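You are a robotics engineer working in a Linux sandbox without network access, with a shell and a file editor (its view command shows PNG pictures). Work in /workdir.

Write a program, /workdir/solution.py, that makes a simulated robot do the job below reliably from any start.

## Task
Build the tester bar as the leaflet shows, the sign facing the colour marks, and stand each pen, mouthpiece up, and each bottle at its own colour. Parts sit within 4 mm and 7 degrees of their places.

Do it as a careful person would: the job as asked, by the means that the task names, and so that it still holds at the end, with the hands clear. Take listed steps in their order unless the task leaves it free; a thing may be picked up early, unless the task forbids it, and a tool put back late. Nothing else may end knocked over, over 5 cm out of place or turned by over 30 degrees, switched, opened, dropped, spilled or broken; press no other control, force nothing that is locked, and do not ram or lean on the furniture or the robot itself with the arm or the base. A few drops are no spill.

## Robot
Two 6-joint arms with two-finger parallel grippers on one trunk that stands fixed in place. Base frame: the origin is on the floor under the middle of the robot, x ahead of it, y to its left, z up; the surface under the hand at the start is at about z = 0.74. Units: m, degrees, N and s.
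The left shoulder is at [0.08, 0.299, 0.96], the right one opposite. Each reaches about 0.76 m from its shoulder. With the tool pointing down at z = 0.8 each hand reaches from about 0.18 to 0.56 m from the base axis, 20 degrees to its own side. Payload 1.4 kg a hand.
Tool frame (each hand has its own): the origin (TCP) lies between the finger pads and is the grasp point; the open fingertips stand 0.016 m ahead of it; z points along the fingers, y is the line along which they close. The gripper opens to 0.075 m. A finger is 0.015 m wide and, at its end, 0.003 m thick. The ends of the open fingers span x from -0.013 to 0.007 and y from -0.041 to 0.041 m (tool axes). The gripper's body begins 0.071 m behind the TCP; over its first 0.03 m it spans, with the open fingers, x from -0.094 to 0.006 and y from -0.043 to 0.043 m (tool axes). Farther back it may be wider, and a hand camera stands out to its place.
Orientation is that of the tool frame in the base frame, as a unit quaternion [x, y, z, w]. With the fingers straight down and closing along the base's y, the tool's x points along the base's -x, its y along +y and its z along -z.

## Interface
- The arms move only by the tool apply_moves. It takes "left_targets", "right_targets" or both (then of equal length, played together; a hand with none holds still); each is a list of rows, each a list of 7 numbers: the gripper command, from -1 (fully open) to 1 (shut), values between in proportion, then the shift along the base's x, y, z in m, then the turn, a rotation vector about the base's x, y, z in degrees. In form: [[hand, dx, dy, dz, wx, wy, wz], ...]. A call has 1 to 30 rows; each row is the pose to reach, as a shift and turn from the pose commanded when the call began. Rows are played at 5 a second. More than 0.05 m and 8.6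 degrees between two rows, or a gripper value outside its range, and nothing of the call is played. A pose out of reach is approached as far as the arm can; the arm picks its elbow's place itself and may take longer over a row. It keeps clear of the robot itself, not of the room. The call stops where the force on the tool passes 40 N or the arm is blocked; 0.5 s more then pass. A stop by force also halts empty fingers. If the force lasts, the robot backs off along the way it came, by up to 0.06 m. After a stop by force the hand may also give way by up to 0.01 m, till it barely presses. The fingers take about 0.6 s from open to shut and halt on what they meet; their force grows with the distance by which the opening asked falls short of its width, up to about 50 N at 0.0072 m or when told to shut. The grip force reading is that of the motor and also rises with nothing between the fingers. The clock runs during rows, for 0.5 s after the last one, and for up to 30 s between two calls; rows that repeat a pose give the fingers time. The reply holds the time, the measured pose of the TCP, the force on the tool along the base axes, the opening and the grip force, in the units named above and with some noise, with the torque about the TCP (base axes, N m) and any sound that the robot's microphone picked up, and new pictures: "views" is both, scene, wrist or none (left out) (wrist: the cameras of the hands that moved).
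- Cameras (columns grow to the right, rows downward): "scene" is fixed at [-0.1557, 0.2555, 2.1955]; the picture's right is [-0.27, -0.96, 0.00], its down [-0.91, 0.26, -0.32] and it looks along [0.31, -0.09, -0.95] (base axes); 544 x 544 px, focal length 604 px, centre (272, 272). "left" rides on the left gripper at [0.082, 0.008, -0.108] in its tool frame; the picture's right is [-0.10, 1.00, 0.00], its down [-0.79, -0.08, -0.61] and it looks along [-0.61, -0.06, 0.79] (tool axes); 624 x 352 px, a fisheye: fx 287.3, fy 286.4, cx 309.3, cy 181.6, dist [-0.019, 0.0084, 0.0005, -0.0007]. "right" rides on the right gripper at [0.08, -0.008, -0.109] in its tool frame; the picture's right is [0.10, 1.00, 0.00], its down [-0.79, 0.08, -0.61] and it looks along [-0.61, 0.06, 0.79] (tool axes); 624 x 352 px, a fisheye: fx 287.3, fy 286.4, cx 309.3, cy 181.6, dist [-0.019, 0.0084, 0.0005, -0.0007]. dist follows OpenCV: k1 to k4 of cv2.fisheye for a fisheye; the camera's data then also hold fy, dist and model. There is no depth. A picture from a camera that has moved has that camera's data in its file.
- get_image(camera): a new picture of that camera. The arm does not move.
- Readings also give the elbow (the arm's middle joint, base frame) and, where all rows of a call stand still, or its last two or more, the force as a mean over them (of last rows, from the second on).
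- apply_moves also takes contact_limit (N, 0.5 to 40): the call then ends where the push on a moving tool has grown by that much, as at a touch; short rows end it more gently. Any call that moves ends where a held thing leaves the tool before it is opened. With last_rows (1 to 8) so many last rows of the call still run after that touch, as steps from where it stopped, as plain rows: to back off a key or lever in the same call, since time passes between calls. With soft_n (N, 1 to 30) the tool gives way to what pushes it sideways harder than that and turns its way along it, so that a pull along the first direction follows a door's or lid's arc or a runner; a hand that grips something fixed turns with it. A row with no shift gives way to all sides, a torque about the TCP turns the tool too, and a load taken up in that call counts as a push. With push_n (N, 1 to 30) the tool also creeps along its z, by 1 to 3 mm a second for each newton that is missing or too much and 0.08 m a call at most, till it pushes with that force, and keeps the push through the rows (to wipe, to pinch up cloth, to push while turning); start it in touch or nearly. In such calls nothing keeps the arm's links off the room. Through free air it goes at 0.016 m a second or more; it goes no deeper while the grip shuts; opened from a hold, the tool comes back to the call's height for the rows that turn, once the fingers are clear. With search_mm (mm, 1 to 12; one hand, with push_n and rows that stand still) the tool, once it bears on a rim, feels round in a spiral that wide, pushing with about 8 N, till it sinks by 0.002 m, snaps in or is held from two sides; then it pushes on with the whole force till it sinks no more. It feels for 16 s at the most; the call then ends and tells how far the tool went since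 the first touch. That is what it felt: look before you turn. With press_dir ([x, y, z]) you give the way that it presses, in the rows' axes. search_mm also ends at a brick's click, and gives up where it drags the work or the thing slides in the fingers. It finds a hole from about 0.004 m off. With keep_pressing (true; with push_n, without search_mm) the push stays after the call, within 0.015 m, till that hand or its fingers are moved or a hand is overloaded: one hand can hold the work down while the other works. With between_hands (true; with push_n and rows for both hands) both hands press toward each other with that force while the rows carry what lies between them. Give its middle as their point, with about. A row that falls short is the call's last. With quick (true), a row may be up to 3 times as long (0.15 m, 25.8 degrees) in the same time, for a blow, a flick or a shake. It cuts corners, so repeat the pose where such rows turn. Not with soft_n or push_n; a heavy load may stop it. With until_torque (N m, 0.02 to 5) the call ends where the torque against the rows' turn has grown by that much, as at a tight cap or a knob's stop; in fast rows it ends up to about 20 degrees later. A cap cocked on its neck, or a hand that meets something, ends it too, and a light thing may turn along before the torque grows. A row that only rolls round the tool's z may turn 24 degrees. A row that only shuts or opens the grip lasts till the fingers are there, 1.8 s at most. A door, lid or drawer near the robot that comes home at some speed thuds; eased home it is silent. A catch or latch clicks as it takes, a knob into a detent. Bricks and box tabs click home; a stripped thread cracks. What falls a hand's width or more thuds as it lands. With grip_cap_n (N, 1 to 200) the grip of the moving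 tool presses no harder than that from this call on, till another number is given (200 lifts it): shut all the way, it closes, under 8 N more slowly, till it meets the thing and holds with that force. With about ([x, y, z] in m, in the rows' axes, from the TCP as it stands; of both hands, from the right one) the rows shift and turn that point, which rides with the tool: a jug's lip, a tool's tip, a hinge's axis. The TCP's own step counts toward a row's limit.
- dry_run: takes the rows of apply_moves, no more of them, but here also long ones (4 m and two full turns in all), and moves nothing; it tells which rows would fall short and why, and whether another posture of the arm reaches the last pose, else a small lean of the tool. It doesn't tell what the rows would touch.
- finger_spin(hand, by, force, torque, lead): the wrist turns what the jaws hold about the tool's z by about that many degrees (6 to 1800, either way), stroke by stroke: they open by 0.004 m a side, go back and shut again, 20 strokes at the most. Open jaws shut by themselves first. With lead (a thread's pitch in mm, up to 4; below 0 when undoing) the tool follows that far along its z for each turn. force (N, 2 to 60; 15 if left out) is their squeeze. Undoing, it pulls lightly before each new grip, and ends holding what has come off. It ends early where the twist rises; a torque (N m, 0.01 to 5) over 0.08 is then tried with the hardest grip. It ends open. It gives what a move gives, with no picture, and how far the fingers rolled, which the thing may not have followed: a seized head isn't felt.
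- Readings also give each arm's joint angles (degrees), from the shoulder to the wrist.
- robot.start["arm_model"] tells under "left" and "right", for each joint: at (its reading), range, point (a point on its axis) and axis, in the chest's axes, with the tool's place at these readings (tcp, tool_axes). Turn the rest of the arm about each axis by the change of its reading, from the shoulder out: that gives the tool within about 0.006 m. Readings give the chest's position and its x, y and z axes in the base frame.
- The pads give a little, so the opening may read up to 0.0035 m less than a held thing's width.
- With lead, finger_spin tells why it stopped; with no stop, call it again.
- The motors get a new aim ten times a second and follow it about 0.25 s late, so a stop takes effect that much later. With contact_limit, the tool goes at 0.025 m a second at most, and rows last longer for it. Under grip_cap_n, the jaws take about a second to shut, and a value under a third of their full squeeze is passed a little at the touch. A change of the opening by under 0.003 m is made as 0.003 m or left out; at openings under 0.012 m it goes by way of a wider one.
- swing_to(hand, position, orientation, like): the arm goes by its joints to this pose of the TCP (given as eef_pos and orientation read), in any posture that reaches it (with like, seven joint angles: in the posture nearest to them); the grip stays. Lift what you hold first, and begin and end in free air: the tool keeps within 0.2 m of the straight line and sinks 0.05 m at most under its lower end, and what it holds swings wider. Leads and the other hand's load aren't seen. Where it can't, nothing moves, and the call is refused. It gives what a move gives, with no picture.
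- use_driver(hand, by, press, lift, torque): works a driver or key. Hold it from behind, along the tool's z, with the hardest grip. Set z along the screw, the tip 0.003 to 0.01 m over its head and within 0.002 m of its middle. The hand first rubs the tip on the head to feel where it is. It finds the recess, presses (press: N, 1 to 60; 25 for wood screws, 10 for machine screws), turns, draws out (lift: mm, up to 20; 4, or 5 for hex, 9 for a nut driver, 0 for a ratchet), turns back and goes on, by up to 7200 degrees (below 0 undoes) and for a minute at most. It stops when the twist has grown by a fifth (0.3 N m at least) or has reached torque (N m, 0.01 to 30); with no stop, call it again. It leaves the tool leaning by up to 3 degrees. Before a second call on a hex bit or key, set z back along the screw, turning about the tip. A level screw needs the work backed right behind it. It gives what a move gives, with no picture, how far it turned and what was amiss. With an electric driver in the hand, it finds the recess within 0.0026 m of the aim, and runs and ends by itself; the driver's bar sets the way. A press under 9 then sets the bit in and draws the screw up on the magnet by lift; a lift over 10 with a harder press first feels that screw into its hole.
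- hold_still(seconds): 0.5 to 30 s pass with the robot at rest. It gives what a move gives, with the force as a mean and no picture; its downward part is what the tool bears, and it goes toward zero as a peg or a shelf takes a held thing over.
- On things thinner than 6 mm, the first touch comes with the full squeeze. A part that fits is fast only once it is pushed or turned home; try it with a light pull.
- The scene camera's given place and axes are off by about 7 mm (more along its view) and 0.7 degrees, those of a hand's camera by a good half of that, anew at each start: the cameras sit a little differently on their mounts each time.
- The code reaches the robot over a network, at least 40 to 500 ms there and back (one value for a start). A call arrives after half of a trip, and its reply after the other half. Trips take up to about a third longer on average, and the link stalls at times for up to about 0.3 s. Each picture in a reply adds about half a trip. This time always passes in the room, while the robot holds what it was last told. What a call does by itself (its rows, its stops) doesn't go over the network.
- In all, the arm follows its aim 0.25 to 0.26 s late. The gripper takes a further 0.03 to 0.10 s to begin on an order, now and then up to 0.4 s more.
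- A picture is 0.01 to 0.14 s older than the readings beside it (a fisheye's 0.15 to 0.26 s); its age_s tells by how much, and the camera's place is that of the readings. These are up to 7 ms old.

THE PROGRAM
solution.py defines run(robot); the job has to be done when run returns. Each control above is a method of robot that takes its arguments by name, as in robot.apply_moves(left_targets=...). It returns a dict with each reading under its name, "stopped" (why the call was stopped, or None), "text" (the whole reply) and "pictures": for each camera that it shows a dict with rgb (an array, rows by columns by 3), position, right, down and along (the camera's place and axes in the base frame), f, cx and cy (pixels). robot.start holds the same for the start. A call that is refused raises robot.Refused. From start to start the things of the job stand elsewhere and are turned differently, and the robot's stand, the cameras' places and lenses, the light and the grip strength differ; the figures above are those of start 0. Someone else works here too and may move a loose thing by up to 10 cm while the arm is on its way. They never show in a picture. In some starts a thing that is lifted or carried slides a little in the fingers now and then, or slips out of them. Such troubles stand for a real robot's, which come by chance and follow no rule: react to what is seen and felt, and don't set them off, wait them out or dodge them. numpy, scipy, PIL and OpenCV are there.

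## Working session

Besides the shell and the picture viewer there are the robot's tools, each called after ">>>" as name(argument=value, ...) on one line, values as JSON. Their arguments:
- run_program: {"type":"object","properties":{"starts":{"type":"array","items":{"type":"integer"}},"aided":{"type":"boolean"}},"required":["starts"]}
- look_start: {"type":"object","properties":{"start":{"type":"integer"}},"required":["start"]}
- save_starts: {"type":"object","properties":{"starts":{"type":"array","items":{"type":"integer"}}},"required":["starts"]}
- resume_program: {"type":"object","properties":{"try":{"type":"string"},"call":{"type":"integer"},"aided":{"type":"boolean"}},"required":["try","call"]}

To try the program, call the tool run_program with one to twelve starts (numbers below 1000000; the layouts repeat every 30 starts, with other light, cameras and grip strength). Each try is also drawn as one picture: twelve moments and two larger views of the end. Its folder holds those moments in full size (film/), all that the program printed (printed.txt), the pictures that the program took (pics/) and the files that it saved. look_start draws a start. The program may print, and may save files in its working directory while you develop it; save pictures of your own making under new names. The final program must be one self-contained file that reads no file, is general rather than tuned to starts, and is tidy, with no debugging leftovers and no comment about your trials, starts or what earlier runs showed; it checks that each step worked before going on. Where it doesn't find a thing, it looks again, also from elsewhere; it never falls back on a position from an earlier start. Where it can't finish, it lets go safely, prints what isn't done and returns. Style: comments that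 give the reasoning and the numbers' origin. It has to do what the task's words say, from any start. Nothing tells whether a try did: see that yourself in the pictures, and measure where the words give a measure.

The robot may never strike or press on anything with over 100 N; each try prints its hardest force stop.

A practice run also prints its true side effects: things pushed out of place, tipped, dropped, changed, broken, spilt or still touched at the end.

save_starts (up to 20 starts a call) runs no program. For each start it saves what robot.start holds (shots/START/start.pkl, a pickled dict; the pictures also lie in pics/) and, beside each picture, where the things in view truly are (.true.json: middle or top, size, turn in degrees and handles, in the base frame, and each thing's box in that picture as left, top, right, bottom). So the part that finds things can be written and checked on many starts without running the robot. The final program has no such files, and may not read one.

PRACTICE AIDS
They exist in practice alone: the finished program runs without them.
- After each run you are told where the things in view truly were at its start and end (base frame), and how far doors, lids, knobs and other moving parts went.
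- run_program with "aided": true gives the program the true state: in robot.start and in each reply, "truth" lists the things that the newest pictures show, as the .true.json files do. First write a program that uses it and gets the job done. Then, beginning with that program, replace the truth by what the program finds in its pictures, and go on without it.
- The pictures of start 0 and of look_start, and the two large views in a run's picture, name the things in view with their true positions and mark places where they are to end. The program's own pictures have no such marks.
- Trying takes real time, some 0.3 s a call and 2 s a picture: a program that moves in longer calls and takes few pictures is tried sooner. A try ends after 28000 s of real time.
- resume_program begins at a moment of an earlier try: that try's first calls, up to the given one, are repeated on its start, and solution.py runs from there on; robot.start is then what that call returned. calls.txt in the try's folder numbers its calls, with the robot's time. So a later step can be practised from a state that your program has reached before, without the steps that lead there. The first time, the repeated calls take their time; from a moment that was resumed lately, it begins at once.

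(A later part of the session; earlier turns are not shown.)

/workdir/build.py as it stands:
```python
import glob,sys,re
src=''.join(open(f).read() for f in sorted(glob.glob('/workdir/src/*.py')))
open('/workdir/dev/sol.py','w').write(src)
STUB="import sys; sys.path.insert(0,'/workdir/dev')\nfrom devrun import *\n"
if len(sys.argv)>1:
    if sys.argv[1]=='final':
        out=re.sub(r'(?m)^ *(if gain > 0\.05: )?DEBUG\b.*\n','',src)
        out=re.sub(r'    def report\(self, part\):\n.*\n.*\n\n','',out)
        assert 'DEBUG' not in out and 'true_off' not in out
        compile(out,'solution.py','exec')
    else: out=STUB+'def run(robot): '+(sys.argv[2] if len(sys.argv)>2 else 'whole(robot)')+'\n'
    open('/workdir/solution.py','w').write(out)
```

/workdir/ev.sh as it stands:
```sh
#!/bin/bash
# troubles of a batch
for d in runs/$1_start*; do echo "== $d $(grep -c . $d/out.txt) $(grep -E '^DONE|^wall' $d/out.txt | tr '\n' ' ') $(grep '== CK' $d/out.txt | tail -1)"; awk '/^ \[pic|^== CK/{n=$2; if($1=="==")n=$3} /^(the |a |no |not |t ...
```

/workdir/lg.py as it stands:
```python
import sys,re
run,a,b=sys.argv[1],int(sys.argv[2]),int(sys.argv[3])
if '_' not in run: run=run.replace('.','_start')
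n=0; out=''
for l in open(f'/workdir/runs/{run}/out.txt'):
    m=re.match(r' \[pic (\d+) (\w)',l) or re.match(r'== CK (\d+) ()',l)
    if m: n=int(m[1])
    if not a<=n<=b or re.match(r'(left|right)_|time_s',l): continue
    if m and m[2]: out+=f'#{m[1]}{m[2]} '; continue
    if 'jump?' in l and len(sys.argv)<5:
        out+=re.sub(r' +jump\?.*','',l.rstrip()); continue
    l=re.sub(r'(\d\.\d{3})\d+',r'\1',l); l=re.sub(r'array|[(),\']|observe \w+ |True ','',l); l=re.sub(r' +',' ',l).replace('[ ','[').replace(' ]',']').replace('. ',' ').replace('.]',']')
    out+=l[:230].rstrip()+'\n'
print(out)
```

>>> run_program(starts=[32,33,34,35,36,37,38,39,40,41,42,43])

```text
start 32: the program ran to its end; ended at 861 s after 375 calls; force stops 0; side effects: none; picture: runs/020_start32/film.png
truly, at the start (base frame, m): tester bar base middle [0.528, 0.186, 0.751], turned -177.0 degrees; side panel middle [0.514, 0.457, 0.79], turned -72.0 degrees; side panel middle [0.532, 0.4, 0.79], turned -72.0 degrees; pen shelf middle [0.383, 0.502, 0.757], turned -87.0 degrees; sign middle [0.66, 0.551, 0.79], turned -96.0 degrees; brown tester pen middle [0.628, -0.098, 0.81], turned 71.0 degrees; tobacco tester bottle middle [0.317, -0.106, 0.771], turned 59.0 degrees; green tester pen middle [0.672, 0.03, 0.81], turned 71.0 degrees; menthol tester bottle middle [0.464, 0.069, 0.771], turned 5.0 degrees; yellow tester pen middle [0.613, -0.14, 0.81], turned 71.0 degrees; vanilla tester bottle middle [0.489, 0.006, 0.771], turned -2.0 degrees; red tester pen middle [0.657, -0.013, 0.81], turned 71.0 degrees; cherry tester bottle middle [0.409, -0.178, 0.771], turned -52.0 degrees; blue tester pen middle [0.643, -0.055, 0.81], turned 71.0 degrees; blueberry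 tester bottle middle [0.398, -0.021, 0.771], turned -29.0 degrees; shelf rest middle [0.383, 0.502, 0.747], turned -87.0 degrees
truly, at the end (base frame, m): tester bar base middle [0.377, 0.2, 0.751], turned -113.0 degrees; side panel middle [0.441, 0.295, 0.791], turned -113.0 degrees; side panel middle [0.354, 0.088, 0.791], turned -113.0 degrees; pen shelf middle [0.387, 0.195, 0.812], turned -113.0 degrees; sign middle [0.418, 0.184, 0.845], turned -113.0 degrees; brown tester pen middle [0.417, 0.269, 0.819], turned 79.0 degrees; tobacco tester bottle middle [0.317, -0.106, 0.771], turned 59.0 degrees; green tester pen middle [0.402, 0.233, 0.819], turned 67.0 degrees; menthol tester bottle middle [0.464, 0.069, 0.771], turned 5.0 degrees; yellow tester pen middle [0.609, -0.139, 0.81], turned 72.0 degrees; vanilla tester bottle middle [0.489, 0.006, 0.771], turned -2.0 degrees; red tester pen middle [0.371, 0.159, 0.82], turned 79.0 degrees; cherry tester bottle middle [0.409, -0.178, 0.771], turned -52.0 degrees; blue tester pen middle [0.355, 0.122, 0.819], turned 65.0 degrees; blueberry tester bottle middle [0.398, -0.021, 0.771], turned -29.0 degrees; shelf rest middle [0.383, 0.502, 0.747], turned -87.0 degrees
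the base has moved
the panel block has moved
the left arm finds no clear way
the left arm finds no clear way
the left arm finds no clear way
the left arm finds no clear way
the left arm finds no clear way
the left arm finds no clear way
the left arm finds no clear way
the left arm finds no clear way
the left arm finds no clear way
the left arm finds no clear way
the left arm finds no clear way
the left arm finds no clear way
the left arm finds no clear way
the left arm finds no clear way
the left arm finds no clear way
the left arm finds no clear way
not done: yellow pen, blue bottle, red bottle, yellow bottle, green bottle, brown bottle

start 33: the program ran to its end; ended at 1037 s after 500 calls; force stops 0; side effects: none; picture: runs/020_start33/film.png
truly, at the start (base frame, m): tester bar base middle [0.442, 0.104, 0.751], turned 111.0 degrees; side panel middle [0.433, 0.38, 0.79], turned -110.0 degrees; side panel middle [0.412, 0.323, 0.79], turned -110.0 degrees; pen shelf middle [0.253, 0.368, 0.757], turned -93.0 degrees; sign middle [0.524, 0.4, 0.79], turned -90.0 degrees; brown tester pen middle [0.546, -0.281, 0.81], turned 92.0 degrees; tobacco tester bottle middle [0.306, -0.235, 0.771], turned 68.0 degrees; green tester pen middle [0.54, -0.146, 0.81], turned 92.0 degrees; menthol tester bottle middle [0.236, -0.016, 0.771], turned -24.0 degrees; yellow tester pen middle [0.548, -0.326, 0.81], turned 92.0 degrees; vanilla tester bottle middle [0.327, -0.107, 0.771], turned -141.0 degrees; red tester pen middle [0.542, -0.191, 0.81], turned 92.0 degrees; cherry tester bottle middle [0.352, -0.287, 0.771], turned -10.0 degrees; blue tester pen middle [0.544, -0.236, 0.81], turned 92.0 degrees; blueberry tester bottle middle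 [0.306, -0.062, 0.771], turned -17.0 degrees; shelf rest middle [0.253, 0.368, 0.747], turned -93.0 degrees
truly, at the end (base frame, m): tester bar base middle [0.38, 0.125, 0.751], turned -29.0 degrees; side panel middle [0.293, 0.198, 0.791], turned -29.0 degrees; side panel middle [0.489, 0.09, 0.791], turned -29.0 degrees; pen shelf middle [0.385, 0.134, 0.812], turned 151.0 degrees; sign middle [0.401, 0.164, 0.845], turned -29.0 degrees; brown tester pen middle [0.315, 0.172, 0.819], turned 153.0 degrees; tobacco tester bottle middle [0.295, 0.136, 0.782], turned 66.0 degrees; green tester pen middle [0.349, 0.153, 0.819], turned 162.0 degrees; menthol tester bottle middle [0.33, 0.117, 0.782], turned -48.0 degrees; yellow tester pen middle [0.385, 0.134, 0.819], turned 151.0 degrees; vanilla tester bottle middle [0.365, 0.098, 0.782], turned -128.0 degrees; red tester pen middle [0.42, 0.114, 0.819], turned 162.0 degrees; cherry tester bottle middle [0.4, 0.078, 0.782], turned 15.0 degrees; blue tester pen middle [0.455, 0.095, 0.819], turned 163.0 degrees; blueberry tester bottle middle [0.434, 0.058, 0.782], turned -16.0 degrees; shelf rest middle [0.253, 0.368, 0.747], turned -93.0 degrees
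all parts are in their places

start 34: the program ran to its end; ended at 836 s after 382 calls; force stops 0; side effects: tb pen tobacco is still touched; picture: runs/020_start34/film.png
truly, at the start (base frame, m): tester bar base middle [0.41, 0.092, 0.751], turned 113.0 degrees; side panel middle [0.429, 0.4, 0.79], turned -117.0 degrees; side panel middle [0.401, 0.346, 0.79], turned -117.0 degrees; pen shelf middle [0.3, 0.393, 0.757], turned -95.0 degrees; sign middle [0.547, 0.33, 0.79], turned -94.0 degrees; brown tester pen middle [0.58, -0.252, 0.81], turned 104.0 degrees; tobacco tester bottle middle [0.273, -0.241, 0.771], turned -22.0 degrees; green tester pen middle [0.546, -0.121, 0.81], turned 104.0 degrees; menthol tester bottle middle [0.246, -0.186, 0.771], turned -48.0 degrees; yellow tester pen middle [0.591, -0.295, 0.81], turned 104.0 degrees; vanilla tester bottle middle [0.376, -0.109, 0.771], turned 151.0 degrees; red tester pen middle [0.557, -0.165, 0.81], turned 104.0 degrees; cherry tester bottle middle [0.223, -0.107, 0.771], turned 56.0 degrees; blue tester pen middle [0.569, -0.208, 0.81], turned 104.0 degrees; blueberry tester bottle middle [0.309, -0.187, 0.771], turned 57.0 degrees; pen block middle [0.569, -0.208, 0.754], turned -76.0 degrees
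truly, at the end (base frame, m): tester bar base middle [0.468, -0.016, 0.751], turned -47.0 degrees; side panel middle [0.407, 0.08, 0.791], turned -47.0 degrees; side panel middle [0.56, -0.083, 0.791], turned -47.0 degrees; pen shelf middle [0.475, -0.01, 0.812], turned 133.0 degrees; sign middle [0.499, 0.013, 0.845], turned -47.0 degrees; brown tester pen middle [0.364, -0.322, 0.791], turned 94.0 degrees; tobacco tester bottle middle [0.273, -0.241, 0.771], turned -22.0 degrees; green tester pen middle [0.448, 0.02, 0.819], turned 143.0 degrees; menthol tester bottle middle [0.246, -0.186, 0.771], turned -48.0 degrees; yellow tester pen middle [0.605, -0.322, 0.81], turned 104.0 degrees; vanilla tester bottle middle [0.376, -0.109, 0.771], turned 151.0 degrees; red tester pen middle [0.502, -0.039, 0.819], turned 145.0 degrees; cherry tester bottle middle [0.223, -0.107, 0.771], turned 56.0 degrees; blue tester pen middle [0.53, -0.068, 0.819], turned 155.0 degrees; blueberry tester bottle middle [0.309, -0.187, 0.771], turned 57.0 degrees; pen block middle [0.583, -0.235, 0.754], turned -76.0 degrees
the base has moved
the brown pen does not go home
the brown pen or the base has moved
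there is no place for the base from which all parts can be reached
the brown pen is out of reach
there is no place for the base from which all parts can be reached
there is no place for the base from which all parts can be reached
there is no place for the base from which all parts can be reached
there is no place for the base from which all parts can be reached
there is no place for the base from which all parts can be reached
there is no place for the base from which all parts can be reached
there is no place for the base from which all parts can be reached
there is no place for the base from which all parts can be reached
there is no place for the base from which all parts can be reached
there is no place for the base from which all parts can be reached
not done: brown pen, yellow pen, blue bottle, red bottle, yellow bottle, green bottle, brown bottle

start 35: the program ran to its end; ended at 1015 s after 537 calls; force stops 0; side effects: none; picture: runs/020_start35/film.png
truly, at the start (base frame, m): tester bar base middle [0.523, 0.223, 0.751], turned -21.0 degrees; side panel middle [0.465, 0.536, 0.79], turned -104.0 degrees; side panel middle [0.45, 0.478, 0.79], turned -104.0 degrees; pen shelf middle [0.297, 0.5, 0.757], turned -92.0 degrees; sign middle [0.619, 0.513, 0.79], turned -95.0 degrees; brown tester pen middle [0.64, -0.063, 0.81], turned 111.0 degrees; tobacco tester bottle middle [0.439, -0.208, 0.771], turned 150.0 degrees; green tester pen middle [0.592, 0.063, 0.81], turned 111.0 degrees; menthol tester bottle middle [0.322, -0.026, 0.771], turned 64.0 degrees; yellow tester pen middle [0.656, -0.105, 0.81], turned 111.0 degrees; vanilla tester bottle middle [0.522, 0.05, 0.771], turned -106.0 degrees; red tester pen middle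 [0.608, 0.021, 0.81], turned 111.0 degrees; cherry tester bottle middle [0.427, -0.03, 0.771], turned -31.0 degrees; blue tester pen middle [0.624, -0.021, 0.81], turned 111.0 degrees; blueberry tester bottle middle [0.378, -0.135, 0.771], turned 119.0 degrees; shelf rest middle [0.297, 0.5, 0.747], turned -92.0 degrees
truly, at the end (base frame, m): tester bar base middle [0.366, 0.225, 0.751], turned -20.0 degrees; side panel middle [0.268, 0.283, 0.791], turned -20.0 degrees; side panel middle [0.479, 0.208, 0.791], turned -19.0 degrees; pen shelf middle [0.369, 0.235, 0.812], turned 160.0 degrees; sign middle [0.381, 0.266, 0.845], turned -20.0 degrees; brown tester pen middle [0.293, 0.261, 0.819], turned 173.0 degrees; tobacco tester bottle middle [0.279, 0.221, 0.782], turned -152.0 degrees; green tester pen middle [0.331, 0.248, 0.819], turned 160.0 degrees; menthol tester bottle middle [0.317, 0.209, 0.782], turned 72.0 degrees; yellow tester pen middle [0.369, 0.234, 0.819], turned 161.0 degrees; vanilla tester bottle middle [0.355, 0.195, 0.782], turned -72.0 degrees; red tester pen middle [0.407, 0.221, 0.819], turned 172.0 degrees; cherry tester bottle middle [0.393, 0.182, 0.782], turned 3.0 degrees; blue tester pen middle [0.444, 0.207, 0.819], turned 161.0 degrees; blueberry tester bottle middle [0.431, 0.169, 0.782], turned 165.0 degrees; shelf rest middle [0.297, 0.5, 0.747], turned -92.0 degrees
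all parts are in their places

start 36: the program ran to its end; ended at 1212 s after 530 calls; force stops 0; side effects: none; picture: runs/020_start36/film.png
truly, at the start (base frame, m): tester bar base middle [0.354, 0.251, 0.751], turned -18.0 degrees; side panel middle [0.359, 0.531, 0.79], turned -68.0 degrees; side panel middle [0.381, 0.476, 0.79], turned -68.0 degrees; pen shelf middle [0.225, 0.512, 0.757], turned -91.0 degrees; sign middle [0.516, 0.524, 0.79], turned -91.0 degrees; brown tester pen middle [0.489, -0.086, 0.81], turned 80.0 degrees; tobacco tester bottle middle [0.362, -0.178, 0.771], turned -153.0 degrees; green tester pen middle [0.513, 0.047, 0.81], turned 80.0 degrees; menthol tester bottle middle [0.317, -0.063, 0.771], turned -124.0 degrees; yellow tester pen middle [0.481, -0.13, 0.81], turned 80.0 degrees; vanilla tester bottle middle [0.413, -0.001, 0.771], turned -19.0 degrees; red tester pen middle [0.505, 0.002, 0.81], turned 80.0 degrees; cherry tester bottle middle [0.232, -0.114, 0.771], turned -113.0 degrees; blue tester pen middle [0.497, -0.042, 0.81], turned 80.0 degrees; blueberry tester bottle middle [0.286, -0.113, 0.771], turned -77.0 degrees; panel block middle [0.37, 0.504, 0.749], turned -68.0 degrees
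truly, at the end (base frame, m): tester bar base middle [0.412, 0.26, 0.751], turned -101.0 degrees; side panel middle [0.455, 0.366, 0.791], turned -101.0 degrees; side panel middle [0.412, 0.146, 0.791], turned -101.0 degrees; pen shelf middle [0.422, 0.258, 0.812], turned -101.0 degrees; sign middle [0.455, 0.252, 0.845], turned -101.0 degrees; brown tester pen middle [0.437, 0.336, 0.819], turned 115.0 degrees; tobacco tester bottle middle [0.396, 0.345, 0.782], turned -104.0 degrees; green tester pen middle [0.429, 0.297, 0.82], turned 91.0 degrees; menthol tester bottle middle [0.387, 0.305, 0.782], turned -76.0 degrees; yellow tester pen middle [0.422, 0.258, 0.819], turned 115.0 degrees; vanilla tester bottle middle [0.38, 0.266, 0.782], turned 4.0 degrees; red tester pen middle [0.414, 0.218, 0.819], turned 115.0 degrees; cherry tester bottle middle [0.372, 0.227, 0.782], turned -30.0 degrees; blue tester pen middle [0.406, 0.179, 0.82], turned 115.0 degrees; blueberry tester bottle middle [0.365, 0.187, 0.782], turned -17.0 degrees; panel block middle [0.369, 0.503, 0.749], turned -68.0 degrees
the sign cannot be made out in the fingers
the sign cannot be made out in the fingers
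the sign cannot be made out in the fingers
all parts are in their places

start 37: the program ran to its end; ended at 1083 s after 578 calls; force stops 0; side effects: none; picture: runs/020_start37/film.png
truly, at the start (base frame, m): tester bar base middle [0.363, 0.176, 0.751], turned -93.0 degrees; side panel middle [0.418, 0.546, 0.79], turned -78.0 degrees; side panel middle [0.43, 0.487, 0.79], turned -78.0 degrees; pen shelf middle [0.244, 0.46, 0.757], turned -85.0 degrees; sign middle [0.529, 0.448, 0.79], turned -98.0 degrees; brown tester pen middle [0.483, -0.193, 0.81], turned 86.0 degrees; tobacco tester bottle middle [0.363, -0.254, 0.771], turned 123.0 degrees; green tester pen middle [0.491, -0.059, 0.81], turned 86.0 degrees; menthol tester bottle middle [0.229, 0.087, 0.771], turned 46.0 degrees; yellow tester pen middle [0.48, -0.238, 0.81], turned 86.0 degrees; vanilla tester bottle middle [0.466, 0.099, 0.771], turned 15.0 degrees; red tester pen middle [0.488, -0.104, 0.81], turned 86.0 degrees; cherry tester bottle middle [0.251, -0.051, 0.771], turned -180.0 degrees; blue tester pen middle [0.486, -0.149, 0.81], turned 86.0 degrees; blueberry tester bottle middle [0.286, 0.013, 0.771], turned 155.0 degrees; shelf rest middle [0.244, 0.46, 0.747], turned -85.0 degrees
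truly, at the end (base frame, m): tester bar base middle [0.322, 0.171, 0.751], turned -33.0 degrees; side panel middle [0.24, 0.251, 0.791], turned -33.0 degrees; side panel middle [0.428, 0.129, 0.791], turned -33.0 degrees; pen shelf middle [0.328, 0.18, 0.812], turned 147.0 degrees; sign middle [0.346, 0.208, 0.845], turned -33.0 degrees; brown tester pen middle [0.26, 0.223, 0.819], turned 159.0 degrees; tobacco tester bottle middle [0.363, -0.254, 0.771], turned 123.0 degrees; green tester pen middle [0.294, 0.201, 0.819], turned 159.0 degrees; menthol tester bottle middle [0.271, 0.166, 0.782], turned 17.0 degrees; yellow tester pen middle [0.327, 0.181, 0.819], turned 135.0 degrees; vanilla tester bottle middle [0.304, 0.144, 0.782], turned 12.0 degrees; red tester pen middle [0.361, 0.158, 0.819], turned 158.0 degrees; cherry tester bottle middle [0.338, 0.123, 0.782], turned 152.0 degrees; blue tester pen middle [0.394, 0.136, 0.819], turned 159.0 degrees; blueberry tester bottle middle [0.372, 0.101, 0.782], turned 140.0 degrees; shelf rest middle [0.243, 0.46, 0.747], turned -85.0 degrees
the brown bottle is out of reach
no hand can get a hold of the base
no hand can get a hold of the base
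no hand can get a hold of the base
no hand can get a hold of the base
no hand can get a hold of the base
no hand can get a hold of the base
no hand can get a hold of the base
no hand can get a hold of the base
no hand can get a hold of the base
no hand can get a hold of the base
no hand can get a hold of the base
no hand can get a hold of the base
no hand can get a hold of the base
not done: brown bottle

start 38: the program ran to its end; ended at 202 s after 36 calls; force stops 0; side effects: none; picture: runs/020_start38/film.png
truly, at the start (base frame, m): tester bar base middle [0.464, 0.089, 0.751], turned -13.0 degrees; side panel middle [0.415, 0.401, 0.79], turned -108.0 degrees; side panel middle [0.396, 0.344, 0.79], turned -108.0 degrees; pen shelf middle [0.246, 0.401, 0.757], turned -92.0 degrees; sign middle [0.568, 0.4, 0.79], turned -67.0 degrees; brown tester pen middle [0.553, -0.207, 0.81], turned 72.0 degrees; tobacco tester bottle middle [0.539, -0.308, 0.771], turned -173.0 degrees; green tester pen middle [0.594, -0.078, 0.81], turned 72.0 degrees; menthol tester bottle middle [0.218, -0.06, 0.771], turned -10.0 degrees; yellow tester pen middle [0.539, -0.249, 0.81], turned 72.0 degrees; vanilla tester bottle middle [0.445, -0.066, 0.771], turned -28.0 degrees; red tester pen middle [0.581, -0.121, 0.81], turned 72.0 degrees; cherry tester bottle middle [0.227, -0.219, 0.771], turned -154.0 degrees; blue tester pen middle [0.567, -0.164, 0.81], turned 72.0 degrees; blueberry tester bottle middle [0.399, -0.051, 0.771], turned 133.0 degrees; shelf rest middle [0.246, 0.401, 0.747], turned -92.0 degrees
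truly, at the end (base frame, m): tester bar base middle [0.464, 0.089, 0.751], turned -13.0 degrees; side panel middle [0.415, 0.401, 0.79], turned -108.0 degrees; side panel middle [0.396, 0.344, 0.79], turned -108.0 degrees; pen shelf middle [0.246, 0.401, 0.757], turned -92.0 degrees; sign middle [0.568, 0.4, 0.79], turned -67.0 degrees; brown tester pen middle [0.553, -0.207, 0.81], turned 72.0 degrees; tobacco tester bottle middle [0.539, -0.308, 0.771], turned -173.0 degrees; green tester pen middle [0.594, -0.078, 0.81], turned 72.0 degrees; menthol tester bottle middle [0.218, -0.06, 0.771], turned -10.0 degrees; yellow tester pen middle [0.539, -0.249, 0.81], turned 72.0 degrees; vanilla tester bottle middle [0.445, -0.066, 0.771], turned -28.0 degrees; red tester pen middle [0.581, -0.121, 0.81], turned 72.0 degrees; cherry tester bottle middle [0.227, -0.219, 0.771], turned -154.0 degrees; blue tester pen middle [0.567, -0.164, 0.81], turned 72.0 degrees; blueberry tester bottle middle [0.399, -0.051, 0.771], turned 133.0 degrees; shelf rest middle [0.246, 0.401, 0.747], turned -92.0 degrees
there is no place for the base from which all parts can be reached
there is no place for the base from which all parts can be reached
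there is no place for the base from which all parts can be reached
there is no place for the base from which all parts can be reached
there is no place for the base from which all parts can be reached
there is no place for the base from which all parts can be reached
there is no place for the base from which all parts can be reached
there is no place for the base from which all parts can be reached
there is no place for the base from which all parts can be reached
there is no place for the base from which all parts can be reached
not done: side panel, side panel, shelf, sign, green pen, red pen, blue pen, brown pen, yellow pen, blue bottle, red bottle, yellow bottle, green bottle, brown bottle

start 39: the program ran to its end; ended at 1271 s after 560 calls; force stops 0; side effects: none; picture: runs/020_start39/film.png
truly, at the start (base frame, m): tester bar base middle [0.505, 0.099, 0.751], turned 68.0 degrees; side panel middle [0.404, 0.418, 0.79], turned -66.0 degrees; side panel middle [0.428, 0.363, 0.79], turned -66.0 degrees; pen shelf middle [0.298, 0.389, 0.757], turned -81.0 degrees; sign middle [0.577, 0.43, 0.79], turned -100.0 degrees; brown tester pen middle [0.52, -0.254, 0.81], turned 67.0 degrees; tobacco tester bottle middle [0.269, -0.266, 0.771], turned 115.0 degrees; green tester pen middle [0.572, -0.129, 0.81], turned 67.0 degrees; menthol tester bottle middle [0.299, -0.135, 0.771], turned 77.0 degrees; yellow tester pen middle [0.503, -0.296, 0.81], turned 67.0 degrees; vanilla tester bottle middle [0.363, -0.089, 0.771], turned -166.0 degrees; red tester pen middle [0.555, -0.171, 0.81], turned 67.0 degrees; cherry tester bottle middle [0.348, -0.134, 0.771], turned 137.0 degrees; blue tester pen middle [0.538, -0.213, 0.81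], turned 67.0 degrees; blueberry tester bottle middle [0.407, -0.137, 0.771], turned 13.0 degrees; shelf rest middle [0.298, 0.389, 0.747], turned -81.0 degrees
truly, at the end (base frame, m): tester bar base middle [0.344, 0.131, 0.751], turned -30.0 degrees; side panel middle [0.258, 0.206, 0.791], turned -30.0 degrees; side panel middle [0.452, 0.094, 0.791], turned -30.0 degrees; pen shelf middle [0.35, 0.14, 0.812], turned 150.0 degrees; sign middle [0.365, 0.169, 0.845], turned -30.0 degrees; brown tester pen middle [0.28, 0.179, 0.819], turned 150.0 degrees; tobacco tester bottle middle [0.259, 0.143, 0.782], turned 103.0 degrees; green tester pen middle [0.314, 0.159, 0.819], turned 162.0 degrees; menthol tester bottle middle [0.293, 0.123, 0.782], turned 78.0 degrees; yellow tester pen middle [0.349, 0.139, 0.819], turned 125.0 degrees; vanilla tester bottle middle [0.329, 0.103, 0.782], turned -142.0 degrees; red tester pen middle [0.384, 0.119, 0.819], turned 162.0 degrees; cherry tester bottle middle [0.363, 0.083, 0.782], turned 161.0 degrees; blue tester pen middle [0.418, 0.1, 0.819], turned 162.0 degrees; blueberry tester bottle middle [0.397, 0.064, 0.782], turned 50.0 degrees; shelf rest middle [0.298, 0.388, 0.747], turned -81.0 degrees
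all parts are in their places

start 40: the program ran to its end; ended at 1112 s after 549 calls; force stops 0; side effects: none; picture: runs/020_start40/film.png
truly, at the start (base frame, m): tester bar base middle [0.394, 0.227, 0.751], turned 15.0 degrees; side panel middle [0.388, 0.561, 0.79], turned -68.0 degrees; side panel middle [0.41, 0.505, 0.79], turned -68.0 degrees; pen shelf middle [0.282, 0.52, 0.757], turned -91.0 degrees; sign middle [0.531, 0.544, 0.79], turned -90.0 degrees; brown tester pen middle [0.538, -0.114, 0.81], turned 96.0 degrees; tobacco tester bottle middle [0.394, -0.122, 0.771], turned 50.0 degrees; green tester pen middle [0.523, 0.021, 0.81], turned 96.0 degrees; menthol tester bottle middle [0.352, 0.0, 0.771], turned 28.0 degrees; yellow tester pen middle [0.543, -0.158, 0.81], turned 96.0 degrees; vanilla tester bottle middle [0.479, 0.08, 0.771], turned 118.0 degrees; red tester pen middle [0.528, -0.024, 0.81], turned 96.0 degrees; cherry tester bottle middle [0.29, -0.028, 0.771], turned -166.0 degrees; blue tester pen middle [0.533, -0.069, 0.81], turned 96.0 degrees; blueberry tester bottle middle [0.437, -0.02, 0.771], turned 108.0 degrees; shelf rest middle [0.282, 0.52, 0.747], turned -91.0 degrees
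truly, at the end (base frame, m): tester bar base middle [0.352, 0.217, 0.751], turned -16.0 degrees; side panel middle [0.25, 0.269, 0.791], turned -16.0 degrees; side panel middle [0.466, 0.207, 0.791], turned -16.0 degrees; pen shelf middle [0.354, 0.227, 0.812], turned 164.0 degrees; sign middle [0.364, 0.259, 0.845], turned -16.0 degrees; brown tester pen middle [0.277, 0.248, 0.819], turned 164.0 degrees; tobacco tester bottle middle [0.266, 0.209, 0.782], turned 100.0 degrees; green tester pen middle [0.316, 0.238, 0.819], turned 176.0 degrees; menthol tester bottle middle [0.305, 0.198, 0.782], turned 53.0 degrees; yellow tester pen middle [0.354, 0.226, 0.819], turned 153.0 degrees; vanilla tester bottle middle [0.343, 0.187, 0.782], turned 156.0 degrees; red tester pen middle [0.393, 0.216, 0.819], turned -148.0 degrees; cherry tester bottle middle [0.381, 0.175, 0.782], turned -152.0 degrees; blue tester pen middle [0.431, 0.204, 0.819], turned 164.0 degrees; blueberry tester bottle middle [0.421, 0.164, 0.782], turned 146.0 degrees; shelf rest middle [0.282, 0.52, 0.747], turned -91.0 degrees
all parts are in their places

start 41: the program ran to its end; ended at 1273 s after 640 calls; force stops 0; side effects: none; picture: runs/020_start41/film.png
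truly, at the start (base frame, m): tester bar base middle [0.463, 0.141, 0.751], turned 12.0 degrees; side panel middle [0.388, 0.438, 0.79], turned -76.0 degrees; side panel middle [0.402, 0.38, 0.79], turned -76.0 degrees; pen shelf middle [0.232, 0.336, 0.757], turned -87.0 degrees; sign middle [0.494, 0.399, 0.79], turned -82.0 degrees; brown tester pen middle [0.503, -0.192, 0.81], turned 88.0 degrees; tobacco tester bottle middle [0.45, -0.263, 0.771], turned -178.0 degrees; green tester pen middle [0.507, -0.057, 0.81], turned 88.0 degrees; menthol tester bottle middle [0.306, -0.074, 0.771], turned -177.0 degrees; yellow tester pen middle [0.501, -0.237, 0.81], turned 88.0 degrees; vanilla tester bottle middle [0.427, 0.005, 0.771], turned -78.0 degrees; red tester pen middle [0.505, -0.102, 0.81], turned 88.0 degrees; cherry tester bottle middle [0.221, -0.189, 0.771], turned 20.0 degrees; blue tester pen middle [0.504, -0.147, 0.81], turned 88.0 degrees; blueberry tester bottle middle [0.381, -0.184, 0.771], turned 174.0 degrees; shelf rest middle [0.232, 0.336, 0.747], turned -87.0 degrees
truly, at the end (base frame, m): tester bar base middle [0.428, 0.159, 0.751], turned -41.0 degrees; side panel middle [0.358, 0.249, 0.791], turned -41.0 degrees; side panel middle [0.527, 0.102, 0.791], turned -41.0 degrees; pen shelf middle [0.435, 0.167, 0.812], turned -41.0 degrees; sign middle [0.457, 0.192, 0.845], turned -41.0 degrees; brown tester pen middle [0.374, 0.219, 0.819], turned 151.0 degrees; tobacco tester bottle middle [0.346, 0.188, 0.782], turned -130.0 degrees; green tester pen middle [0.404, 0.193, 0.819], turned -171.0 degrees; menthol tester bottle middle [0.377, 0.162, 0.782], turned 170.0 degrees; yellow tester pen middle [0.434, 0.166, 0.819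], turned 127.0 degrees; vanilla tester bottle middle [0.407, 0.135, 0.782], turned -67.0 degrees; red tester pen middle [0.464, 0.14, 0.819], turned 151.0 degrees; cherry tester bottle middle [0.436, 0.108, 0.782], turned 164.0 degrees; blue tester pen middle [0.494, 0.113, 0.819], turned 151.0 degrees; blueberry tester bottle middle [0.467, 0.083, 0.782], turned -162.0 degrees; shelf rest middle [0.232, 0.336, 0.747], turned -87.0 degrees
the brown pen does not go home
the red bottle does not go home
all parts are in their places

start 42: the program ran to its end; ended at 1060 s after 554 calls; force stops 0; side effects: none; picture: runs/020_start42/film.png
truly, at the start (base frame, m): tester bar base middle [0.524, 0.019, 0.751], turned -4.0 degrees; side panel middle [0.509, 0.373, 0.79], turned -108.0 degrees; side panel middle [0.49, 0.316, 0.79], turned -108.0 degrees; pen shelf middle [0.39, 0.383, 0.757], turned -87.0 degrees; sign middle [0.64, 0.234, 0.79], turned -91.0 degrees; brown tester pen middle [0.637, -0.284, 0.81], turned 100.0 degrees; tobacco tester bottle middle [0.522, -0.314, 0.771], turned 14.0 degrees; green tester pen middle [0.614, -0.151, 0.81], turned 100.0 degrees; menthol tester bottle middle [0.445, -0.114, 0.771], turned 122.0 degrees; yellow tester pen middle [0.645, -0.328, 0.81], turned 100.0 degrees; vanilla tester bottle middle [0.396, -0.089, 0.771], turned -102.0 degrees; red tester pen middle [0.622, -0.195, 0.81], turned 100.0 degrees; cherry tester bottle middle [0.44, -0.352, 0.771], turned -53.0 degrees; blue tester pen middle [0.629, -0.239, 0.81], turned 100.0 degrees; blueberry tester bottle middle [0.44, -0.174, 0.771], turned -55.0 degrees; shelf rest middle [0.39, 0.383, 0.747], turned -87.0 degrees
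truly, at the end (base frame, m): tester bar base middle [0.404, 0.127, 0.751], turned -34.0 degrees; side panel middle [0.323, 0.208, 0.791], turned -34.0 degrees; side panel middle [0.509, 0.083, 0.791], turned -34.0 degrees; pen shelf middle [0.409, 0.136, 0.812], turned 146.0 degrees; sign middle [0.428, 0.164, 0.845], turned -34.0 degrees; brown tester pen middle [0.343, 0.181, 0.819], turned 158.0 degrees; tobacco tester bottle middle [0.32, 0.145, 0.782], turned 72.0 degrees; green tester pen middle [0.376, 0.157, 0.819], turned 158.0 degrees; menthol tester bottle middle [0.352, 0.123, 0.782], turned 152.0 degrees; yellow tester pen middle [0.409, 0.135, 0.819], turned 158.0 degrees; vanilla tester bottle middle [0.386, 0.1, 0.782], turned -82.0 degrees; red tester pen middle [0.442, 0.113, 0.819], turned 158.0 degrees; cherry tester bottle middle [0.419, 0.078, 0.782], turned 15.0 degrees; blue tester pen middle [0.476, 0.092, 0.819], turned 158.0 degrees; blueberry tester bottle middle [0.453, 0.056, 0.782], turned -22.0 degrees; shelf rest middle [0.39, 0.383, 0.747], turned -87.0 degrees
all parts are in their places

start 43: the program ran to its end; ended at 1059 s after 529 calls; force stops 0; side effects: none; picture: runs/020_start43/film.png
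truly, at the start (base frame, m): tester bar base middle [0.501, 0.227, 0.751], turned -23.0 degrees; side panel middle [0.475, 0.479, 0.79], turned -106.0 degrees; side panel middle [0.459, 0.421, 0.79], turned -106.0 degrees; pen shelf middle [0.339, 0.543, 0.757], turned -108.0 degrees; sign middle [0.613, 0.519, 0.79], turned -89.0 degrees; brown tester pen middle [0.551, -0.052, 0.81], turned 110.0 degrees; tobacco tester bottle middle [0.504, -0.265, 0.771], turned -82.0 degrees; green tester pen middle [0.504, 0.075, 0.81], turned 110.0 degrees; menthol tester bottle middle [0.332, -0.053, 0.771], turned 85.0 degrees; yellow tester pen middle [0.567, -0.094, 0.81], turned 110.0 degrees; vanilla tester bottle middle [0.388, 0.021, 0.771], turned 14.0 degrees; red tester pen middle [0.52, 0.033, 0.81], turned 110.0 degrees; cherry tester bottle middle [0.327, -0.146, 0.771], turned 88.0 degrees; blue tester pen middle [0.535, -0.01, 0.81], turned 110.0 degrees; blueberry tester bottle middle [0.397, -0.075, 0.771], turned 76.0 degrees; panel block middle [0.467, 0.45, 0.749], turned -106.0 degrees
truly, at the end (base frame, m): tester bar base middle [0.34, 0.174, 0.751], turned -29.0 degrees; side panel middle [0.252, 0.247, 0.791], turned -29.0 degrees; side panel middle [0.448, 0.138, 0.791], turned -29.0 degrees; pen shelf middle [0.345, 0.182, 0.812], turned 151.0 degrees; sign middle [0.361, 0.211, 0.845], turned -29.0 degrees; brown tester pen middle [0.274, 0.221, 0.819], turned 163.0 degrees; tobacco tester bottle middle [0.255, 0.185, 0.782], turned -14.0 degrees; green tester pen middle [0.309, 0.201, 0.819], turned 162.0 degrees; menthol tester bottle middle [0.289, 0.165, 0.782], turned 99.0 degrees; yellow tester pen middle [0.345, 0.182, 0.819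], turned 151.0 degrees; vanilla tester bottle middle [0.325, 0.146, 0.782], turned 27.0 degrees; red tester pen middle [0.379, 0.163, 0.819], turned 163.0 degrees; cherry tester bottle middle [0.36, 0.126, 0.782], turned 101.0 degrees; blue tester pen middle [0.414, 0.143, 0.819], turned 163.0 degrees; blueberry tester bottle middle [0.394, 0.107, 0.782], turned 102.0 degrees; shelf rest middle [0.339, 0.543, 0.747], turned -108.0 degrees
all parts are in their places
```

```bash
cd /workdir && cp solution.py sol_020.py && python3 build.py dev && cat solution.py && cat dev/tplan.py && ls shots | tr '\n' ' '
```

```text
import sys; sys.path.insert(0,'/workdir/dev')
from devrun import *
def run(robot): whole(robot)
import sys; sys.path.insert(0,'/workdir/dev')
from draw import *
import pickle,time
LF={**pickle.load(open('dev/leaflets0.pkl','rb')),**pickle.load(open('dev/leaflets15.pkl','rb'))}
LF[6]=flat(.66,.1,-93,.74); LF[10]=flat(.62,.2,-90,.74); LF[16]=flat(.611,.358,-99,.74)
def setup(s,cls=Planner):
    class R: start=pickle.load(open(f'shots/{s}/start.pkl','rb'))
    P=cls(R); B=P.bench; set_truth(B,s); B.stand(B.leaflet,LF[s],5,2)
    for p,c in zip(B.pens,['green','red','blue','brown','yellow']): p.paint(c)
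    if yaw_of(B.pens[0].parent.world)>0: print('flip')
    B.measure_table(Picture(R.start['pictures']['scene'],P.overhead)); return P,B
def plot(P,way,s):
    B=P.bench; im=np.full((330,480,3),255,'u1'); px=lambda p:np.c_[(.75-p[:,1])*400,(.9-p[:,0])*400].astype(int)
    g=np.stack(np.meshgrid(.75-np.arange(480)/400,.9-np.arange(330)/400)[::-1],-1); im[B.over_table(g)>0]=(215,235,215)
    for r in B.roots: cv2.polylines(im,[px(P.outline(r))],True,(0,0,0))
    c=np.array([[-.13,-.06,0],[.13,-.06,0],[.13,.06,0],[-.13,.06,0]])
    for W in way[1::2]: cv2.polylines(im,[px(apply(W,c))],True,(200,170,170))
    cv2.polylines(im,[px(apply(way[-1],c))],True,(0,0,255),2); cv2.putText(im,str(s),(3,20),0,.7,(0,0,255),2); return im
if __name__=='__main__':
  ims=[]
  for s in map(int,sys.argv[1:]):
    P,B=setup(s); t=time.time(); parts=[*B.panels,B.shelf,B.sign,*B.pens,*B.bottles]
    try:
        way,block=P.plan_slide(parts); im=plot(P,way,s); g=way[-1]; n=[]; w=way; t=time.time()-t
        for b in block: b.lost=True
        while len(w)>1:
            B.stand(B.base,w[0],1,1); arm,op,grip,ww=P.plan_stroke(w); n.append(arm.side[0]+str(len(ww)-1)); w=w[len(ww)-1:]
        print(s,'%.0fs'%t,g[:2,3].round(2),round(yaw_of(g)),'steps',len(way),'block',len(block),n,'cost %.1f'%P.rehearse(parts,g,block),flush=True)
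    except Trouble as e: print(s,e,flush=True); im=plot(P,[B.base.world],s)
    ims.append(im)
  cv2.imwrite('v/p%s.png'%sys.argv[1],tile(ims,4))
0 1 10 11 12 13 14 15 16 17 18 19 2 20 21 22 23 24 25 26 27 28 29 3 4 5 6 7 8 9 
```

>>> run_program(starts=[32,34,37,38], aided=true)

```text
start 32: the program ran to its end; ended at 1013 s after 538 calls; force stops 0; side effects: none; picture: runs/021_start32/film.png
truly, at the start (base frame, m): tester bar base middle [0.528, 0.186, 0.751], turned -177.0 degrees; side panel middle [0.514, 0.457, 0.79], turned -72.0 degrees; side panel middle [0.532, 0.4, 0.79], turned -72.0 degrees; pen shelf middle [0.383, 0.502, 0.757], turned -87.0 degrees; sign middle [0.66, 0.551, 0.79], turned -96.0 degrees; brown tester pen middle [0.628, -0.098, 0.81], turned 71.0 degrees; tobacco tester bottle middle [0.317, -0.106, 0.771], turned 59.0 degrees; green tester pen middle [0.672, 0.03, 0.81], turned 71.0 degrees; menthol tester bottle middle [0.464, 0.069, 0.771], turned 5.0 degrees; yellow tester pen middle [0.613, -0.14, 0.81], turned 71.0 degrees; vanilla tester bottle middle [0.489, 0.006, 0.771], turned -2.0 degrees; red tester pen middle [0.657, -0.013, 0.81], turned 71.0 degrees; cherry tester bottle middle [0.409, -0.178, 0.771], turned -52.0 degrees; blue tester pen middle [0.643, -0.055, 0.81], turned 71.0 degrees; blueberry tester bottle middle [0.398, -0.021, 0.771], turned -29.0 degrees; shelf rest middle [0.383, 0.502, 0.747], turned -87.0 degrees
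truly, at the end (base frame, m): tester bar base middle [0.378, 0.202, 0.751], turned -111.0 degrees; side panel middle [0.438, 0.299, 0.791], turned -111.0 degrees; side panel middle [0.36, 0.089, 0.791], turned -111.0 degrees; pen shelf middle [0.388, 0.198, 0.812], turned -111.0 degrees; sign middle [0.419, 0.186, 0.845], turned -111.0 degrees; brown tester pen middle [0.625, -0.097, 0.81], turned 73.0 degrees; tobacco tester bottle middle [0.317, -0.106, 0.771], turned 59.0 degrees; green tester pen middle [0.402, 0.235, 0.819], turned 69.0 degrees; menthol tester bottle middle [0.464, 0.069, 0.771], turned 5.0 degrees; yellow tester pen middle [0.612, -0.14, 0.81], turned 73.0 degrees; vanilla tester bottle middle [0.489, 0.006, 0.771], turned -2.0 degrees; red tester pen middle [0.374, 0.16, 0.819], turned 81.0 degrees; cherry tester bottle middle [0.409, -0.178, 0.771], turned -52.0 degrees; blue tester pen middle [0.36, 0.123, 0.819], turned 69.0 degrees; blueberry tester bottle middle [0.398, -0.021, 0.771], turned -29.0 degrees; shelf rest middle [0.383, 0.502, 0.747], turned -87.0 degrees

start 34: the program ran to its end; ended at 1236 s after 605 calls; force stops 0; side effects: none; picture: runs/021_start34/film.png
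truly, at the start (base frame, m): tester bar base middle [0.41, 0.092, 0.751], turned 113.0 degrees; side panel middle [0.429, 0.4, 0.79], turned -117.0 degrees; side panel middle [0.401, 0.346, 0.79], turned -117.0 degrees; pen shelf middle [0.3, 0.393, 0.757], turned -95.0 degrees; sign middle [0.547, 0.33, 0.79], turned -94.0 degrees; brown tester pen middle [0.58, -0.252, 0.81], turned 104.0 degrees; tobacco tester bottle middle [0.273, -0.241, 0.771], turned -22.0 degrees; green tester pen middle [0.546, -0.121, 0.81], turned 104.0 degrees; menthol tester bottle middle [0.246, -0.186, 0.771], turned -48.0 degrees; yellow tester pen middle [0.591, -0.295, 0.81], turned 104.0 degrees; vanilla tester bottle middle [0.376, -0.109, 0.771], turned 151.0 degrees; red tester pen middle [0.557, -0.165, 0.81], turned 104.0 degrees; cherry tester bottle middle [0.223, -0.107, 0.771], turned 56.0 degrees; blue tester pen middle [0.569, -0.208, 0.81], turned 104.0 degrees; blueberry tester bottle middle [0.309, -0.187, 0.771], turned 57.0 degrees; pen block middle [0.569, -0.208, 0.754], turned -76.0 degrees
truly, at the end (base frame, m): tester bar base middle [0.361, 0.109, 0.751], turned -29.0 degrees; side panel middle [0.274, 0.182, 0.791], turned -29.0 degrees; side panel middle [0.47, 0.074, 0.791], turned -29.0 degrees; pen shelf middle [0.366, 0.118, 0.812], turned 151.0 degrees; sign middle [0.382, 0.148, 0.845], turned -29.0 degrees; brown tester pen middle [0.296, 0.156, 0.819], turned 163.0 degrees; tobacco tester bottle middle [0.276, 0.12, 0.782], turned -22.0 degrees; green tester pen middle [0.332, 0.137, 0.819], turned 162.0 degrees; menthol tester bottle middle [0.311, 0.1, 0.782], turned -71.0 degrees; yellow tester pen middle [0.366, 0.117, 0.819], turned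 163.0 degrees; vanilla tester bottle middle [0.346, 0.081, 0.782], turned 176.0 degrees; red tester pen middle [0.401, 0.098, 0.819], turned 163.0 degrees; cherry tester bottle middle [0.381, 0.062, 0.782], turned 21.0 degrees; blue tester pen middle [0.436, 0.079, 0.819], turned 163.0 degrees; blueberry tester bottle middle [0.416, 0.043, 0.782], turned 58.0 degrees; shelf rest middle [0.3, 0.393, 0.747], turned -95.0 degrees

start 37: the program ran to its end; ended at 1010 s after 479 calls; force stops 0; side effects: none; picture: runs/021_start37/film.png
truly, at the start (base frame, m): tester bar base middle [0.363, 0.176, 0.751], turned -93.0 degrees; side panel middle [0.418, 0.546, 0.79], turned -78.0 degrees; side panel middle [0.43, 0.487, 0.79], turned -78.0 degrees; pen shelf middle [0.244, 0.46, 0.757], turned -85.0 degrees; sign middle [0.529, 0.448, 0.79], turned -98.0 degrees; brown tester pen middle [0.483, -0.193, 0.81], turned 86.0 degrees; tobacco tester bottle middle [0.363, -0.254, 0.771], turned 123.0 degrees; green tester pen middle [0.491, -0.059, 0.81], turned 86.0 degrees; menthol tester bottle middle [0.229, 0.087, 0.771], turned 46.0 degrees; yellow tester pen middle [0.48, -0.238, 0.81], turned 86.0 degrees; vanilla tester bottle middle [0.466, 0.099, 0.771], turned 15.0 degrees; red tester pen middle [0.488, -0.104, 0.81], turned 86.0 degrees; cherry tester bottle middle [0.251, -0.051, 0.771], turned -180.0 degrees; blue tester pen middle [0.486, -0.149, 0.81], turned 86.0 degrees; blueberry tester bottle middle [0.286, 0.013, 0.771], turned 155.0 degrees; shelf rest middle [0.244, 0.46, 0.747], turned -85.0 degrees
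truly, at the end (base frame, m): tester bar base middle [0.36, 0.178, 0.751], turned -107.0 degrees; side panel middle [0.415, 0.279, 0.791], turned -107.0 degrees; side panel middle [0.349, 0.065, 0.791], turned -107.0 degrees; pen shelf middle [0.371, 0.175, 0.812], turned 73.0 degrees; sign middle [0.402, 0.165, 0.845], turned -107.0 degrees; brown tester pen middle [0.393, 0.252, 0.82], turned 121.0 degrees; tobacco tester bottle middle [0.354, 0.264, 0.782], turned 166.0 degrees; green tester pen middle [0.382, 0.214, 0.819], turned 121.0 degrees; menthol tester bottle middle [0.341, 0.225, 0.782], turned 123.0 degrees; yellow tester pen middle [0.37, 0.175, 0.819], turned 120.0 degrees; vanilla tester bottle middle [0.33, 0.187, 0.782], turned 94.0 degrees; red tester pen middle [0.358, 0.138, 0.819], turned 121.0 degrees; cherry tester bottle middle [0.317, 0.149, 0.782], turned -136.0 degrees; blue tester pen middle [0.346, 0.099, 0.82], turned 121.0 degrees; blueberry tester bottle middle [0.307, 0.111, 0.782], turned 175.0 degrees; shelf rest middle [0.244, 0.46, 0.747], turned -85.0 degrees

start 38: the program ran to its end; ended at 207 s after 36 calls; force stops 0; side effects: none; picture: runs/021_start38/film.png
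truly, at the start (base frame, m): tester bar base middle [0.464, 0.089, 0.751], turned -13.0 degrees; side panel middle [0.415, 0.401, 0.79], turned -108.0 degrees; side panel middle [0.396, 0.344, 0.79], turned -108.0 degrees; pen shelf middle [0.246, 0.401, 0.757], turned -92.0 degrees; sign middle [0.568, 0.4, 0.79], turned -67.0 degrees; brown tester pen middle [0.553, -0.207, 0.81], turned 72.0 degrees; tobacco tester bottle middle [0.539, -0.308, 0.771], turned -173.0 degrees; green tester pen middle [0.594, -0.078, 0.81], turned 72.0 degrees; menthol tester bottle middle [0.218, -0.06, 0.771], turned -10.0 degrees; yellow tester pen middle [0.539, -0.249, 0.81], turned 72.0 degrees; vanilla tester bottle middle [0.445, -0.066, 0.771], turned -28.0 degrees; red tester pen middle [0.581, -0.121, 0.81], turned 72.0 degrees; cherry tester bottle middle [0.227, -0.219, 0.771], turned -154.0 degrees; blue tester pen middle [0.567, -0.164, 0.81], turned 72.0 degrees; blueberry tester bottle middle [0.399, -0.051, 0.771], turned 133.0 degrees; shelf rest middle [0.246, 0.401, 0.747], turned -92.0 degrees
truly, at the end (base frame, m): tester bar base middle [0.464, 0.089, 0.751], turned -13.0 degrees; side panel middle [0.415, 0.401, 0.79], turned -108.0 degrees; side panel middle [0.396, 0.344, 0.79], turned -108.0 degrees; pen shelf middle [0.246, 0.401, 0.757], turned -92.0 degrees; sign middle [0.568, 0.4, 0.79], turned -67.0 degrees; brown tester pen middle [0.553, -0.207, 0.81], turned 72.0 degrees; tobacco tester bottle middle [0.539, -0.308, 0.771], turned -173.0 degrees; green tester pen middle [0.594, -0.078, 0.81], turned 72.0 degrees; menthol tester bottle middle [0.218, -0.06, 0.771], turned -10.0 degrees; yellow tester pen middle [0.539, -0.249, 0.81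], turned 72.0 degrees; vanilla tester bottle middle [0.445, -0.066, 0.771], turned -28.0 degrees; red tester pen middle [0.581, -0.121, 0.81], turned 72.0 degrees; cherry tester bottle middle [0.227, -0.219, 0.771], turned -154.0 degrees; blue tester pen middle [0.567, -0.164, 0.81], turned 72.0 degrees; blueberry tester bottle middle [0.399, -0.051, 0.771], turned 133.0 degrees; shelf rest middle [0.246, 0.401, 0.747], turned -92.0 degrees
```

```bash
cd /workdir && ./ev.sh 021 | uniq -f1 -c | cut -c1-170; head -c 1200 runs/020_start34/calls.txt; ls runs/020_start34 | head; python3 lg.py 021.38 0 100 | head -40
```

```text
      1 == runs/021_start32 392 DONE 7 False wall 1749  == CK 538 end cpu 250
      1    24: the base has moved
      1    166: the side panel does not go in
     15    441: the left arm finds no clear way
      1    537: not done: brown pen, yellow pen, blue bottle, red bottle, yellow bottle, green bottle, brown bottle
      1 == runs/021_start34 485 DONE 14 True wall 2098  == CK 605 end cpu 315
      1    129: the sign block has moved
      1    281: the green pen does not go home
      1 == runs/021_start37 378 DONE 14 True wall 1700  == CK 479 end cpu 239
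      1 == runs/021_start38 46 DONE 0 False wall 415  == CK 36 end cpu 163
     10    24: there is no place for the base from which all parts can be reached
      1    34: not done: side panel, side panel, shelf, sign, green pen, red pen, blue pen, brown pen, yellow pen, blue bottle, red bottle, yellow bottle, green bott
1 8.2 s apply_moves
2 15.3 s apply_moves
3 15.6 s get_image
4 50.6 s apply_moves
5 50.9 s get_image
6 56.8 s apply_moves
7 57.0 s get_image
8 60.8 s apply_moves
9 61.0 s get_image
10 64.2 s apply_moves
11 64.5 s get_image
12 67.5 s apply_moves
13 67.7 s get_image
14 70.5 s apply_moves
15 70.7 s get_image
16 72.5 s apply_moves
17 72.8 s get_image
18 84.2 s apply_moves
19 88.1 s apply_moves
20 88.4 s get_image
21 93.0 s apply_moves
22 93.2 s get_image
23 95.0 s hold_still
24 104.2 s apply_moves
25 106.4 s apply_moves
26 106.6 s get_image
27 109.3 s apply_moves
28 109.5 s get_image
29 111.1 s apply_moves
30 112.3 s apply_moves
31 117.8 s apply_moves
32 123.3 s apply_moves
33 128.7 s apply_moves
34 134.0 s apply_moves
35 135.1 s apply_moves
36 136.2 s apply_moves
37 139.6 s apply_moves
38 140.0 s get_image
39 147.2 s apply_moves
40 150.9 s apply_moves
41 151.2 s get_image
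42 154.8 s apply_moves
43 155.0 s get_image
44 157.4 s apply_moves
45 159.1 s apply_moves
46 161.7 s apply_moves
47 167.7 s apply_moves
48 173.1 s apply_moves
49 177.5 s apply_moves
50 181.2 s apply_moves
51 181.5 s get_image
52 181.8 s get_image
53 186.4 s apply_moves
54 187.9 s apply_moves
55 189.5 s apply_moves
56 calls.txt
film
film.png
pics
printed.txt
solution.py
calibrate left [0.86 0.72] [2.7 -2.5 5.8 -0.1 0.3 0.1]
calibrate right [0.79 0.9] [2.5 -0.1 4.5 0.1 0.3 0.3]
#3s leaflet 0.59; base 0.88; panel block 0.84; shelf rest 0.75; sign block 0.76; pen block 0.81; yellow 0.76; red 0.73; blue 0.62; green 0.41; brown 0.83; way 35 miss 1 [pic 5 right t=50]
unseen [brown bottle yellow bottle red bottle]
 way 35 miss 2 [pic 7 right t=57]
unseen [red bottle]
 way 35 miss 3 [pic 9 left t=61]
unseen [red bottle]
 way 35 miss 4 [pic 11 left t=65]
unseen []
== CK 11 next side panel cpu 70
#14s green 0.42; way 35 miss 3 [pic 16 right t=91]
green 0.74; way 24 miss 3 [pic 18 right t=101]
== CK 18 next side panel cpu 86
 way 12 miss 2 [pic 20 right t=104]
 way 12 miss 1 [pic 22 right t=109]
 way 13 miss 4 [pic 24 right t=113]
[green 188 red 199 blue 209 brown 219 yellow 226]
[brown 231 green 793 yellow 239 red 325 blue 241]
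== CK 24 next side panel cpu 89
there is no place for the base from which all parts can be reached
== CK 25 next side panel cpu 97
there is no place for the base from which all parts can be reached
== CK 26 next side panel cpu 105
there is no place for the base from which all parts can be reached
== CK 27 next side panel cpu 113
there is no place for the base from which all parts can be reached
== CK 28 next side panel cpu 120
there is no place for the base from which all parts can be reached
== CK 29 next side panel cpu 128
there is no place for the base from which all parts can be reached
== CK 30 next side panel cpu 134
there is no place for the base from which all parts can be reached
== CK 31 next side panel cpu 141
there is no place for the base from which all parts can be reached
== CK 32 next side panel cpu 148
there is no place for the base from which all parts can be reached
== CK 33 next side panel cpu 155
there is no place for the base from which all parts can be reached
DONE 0 False
```

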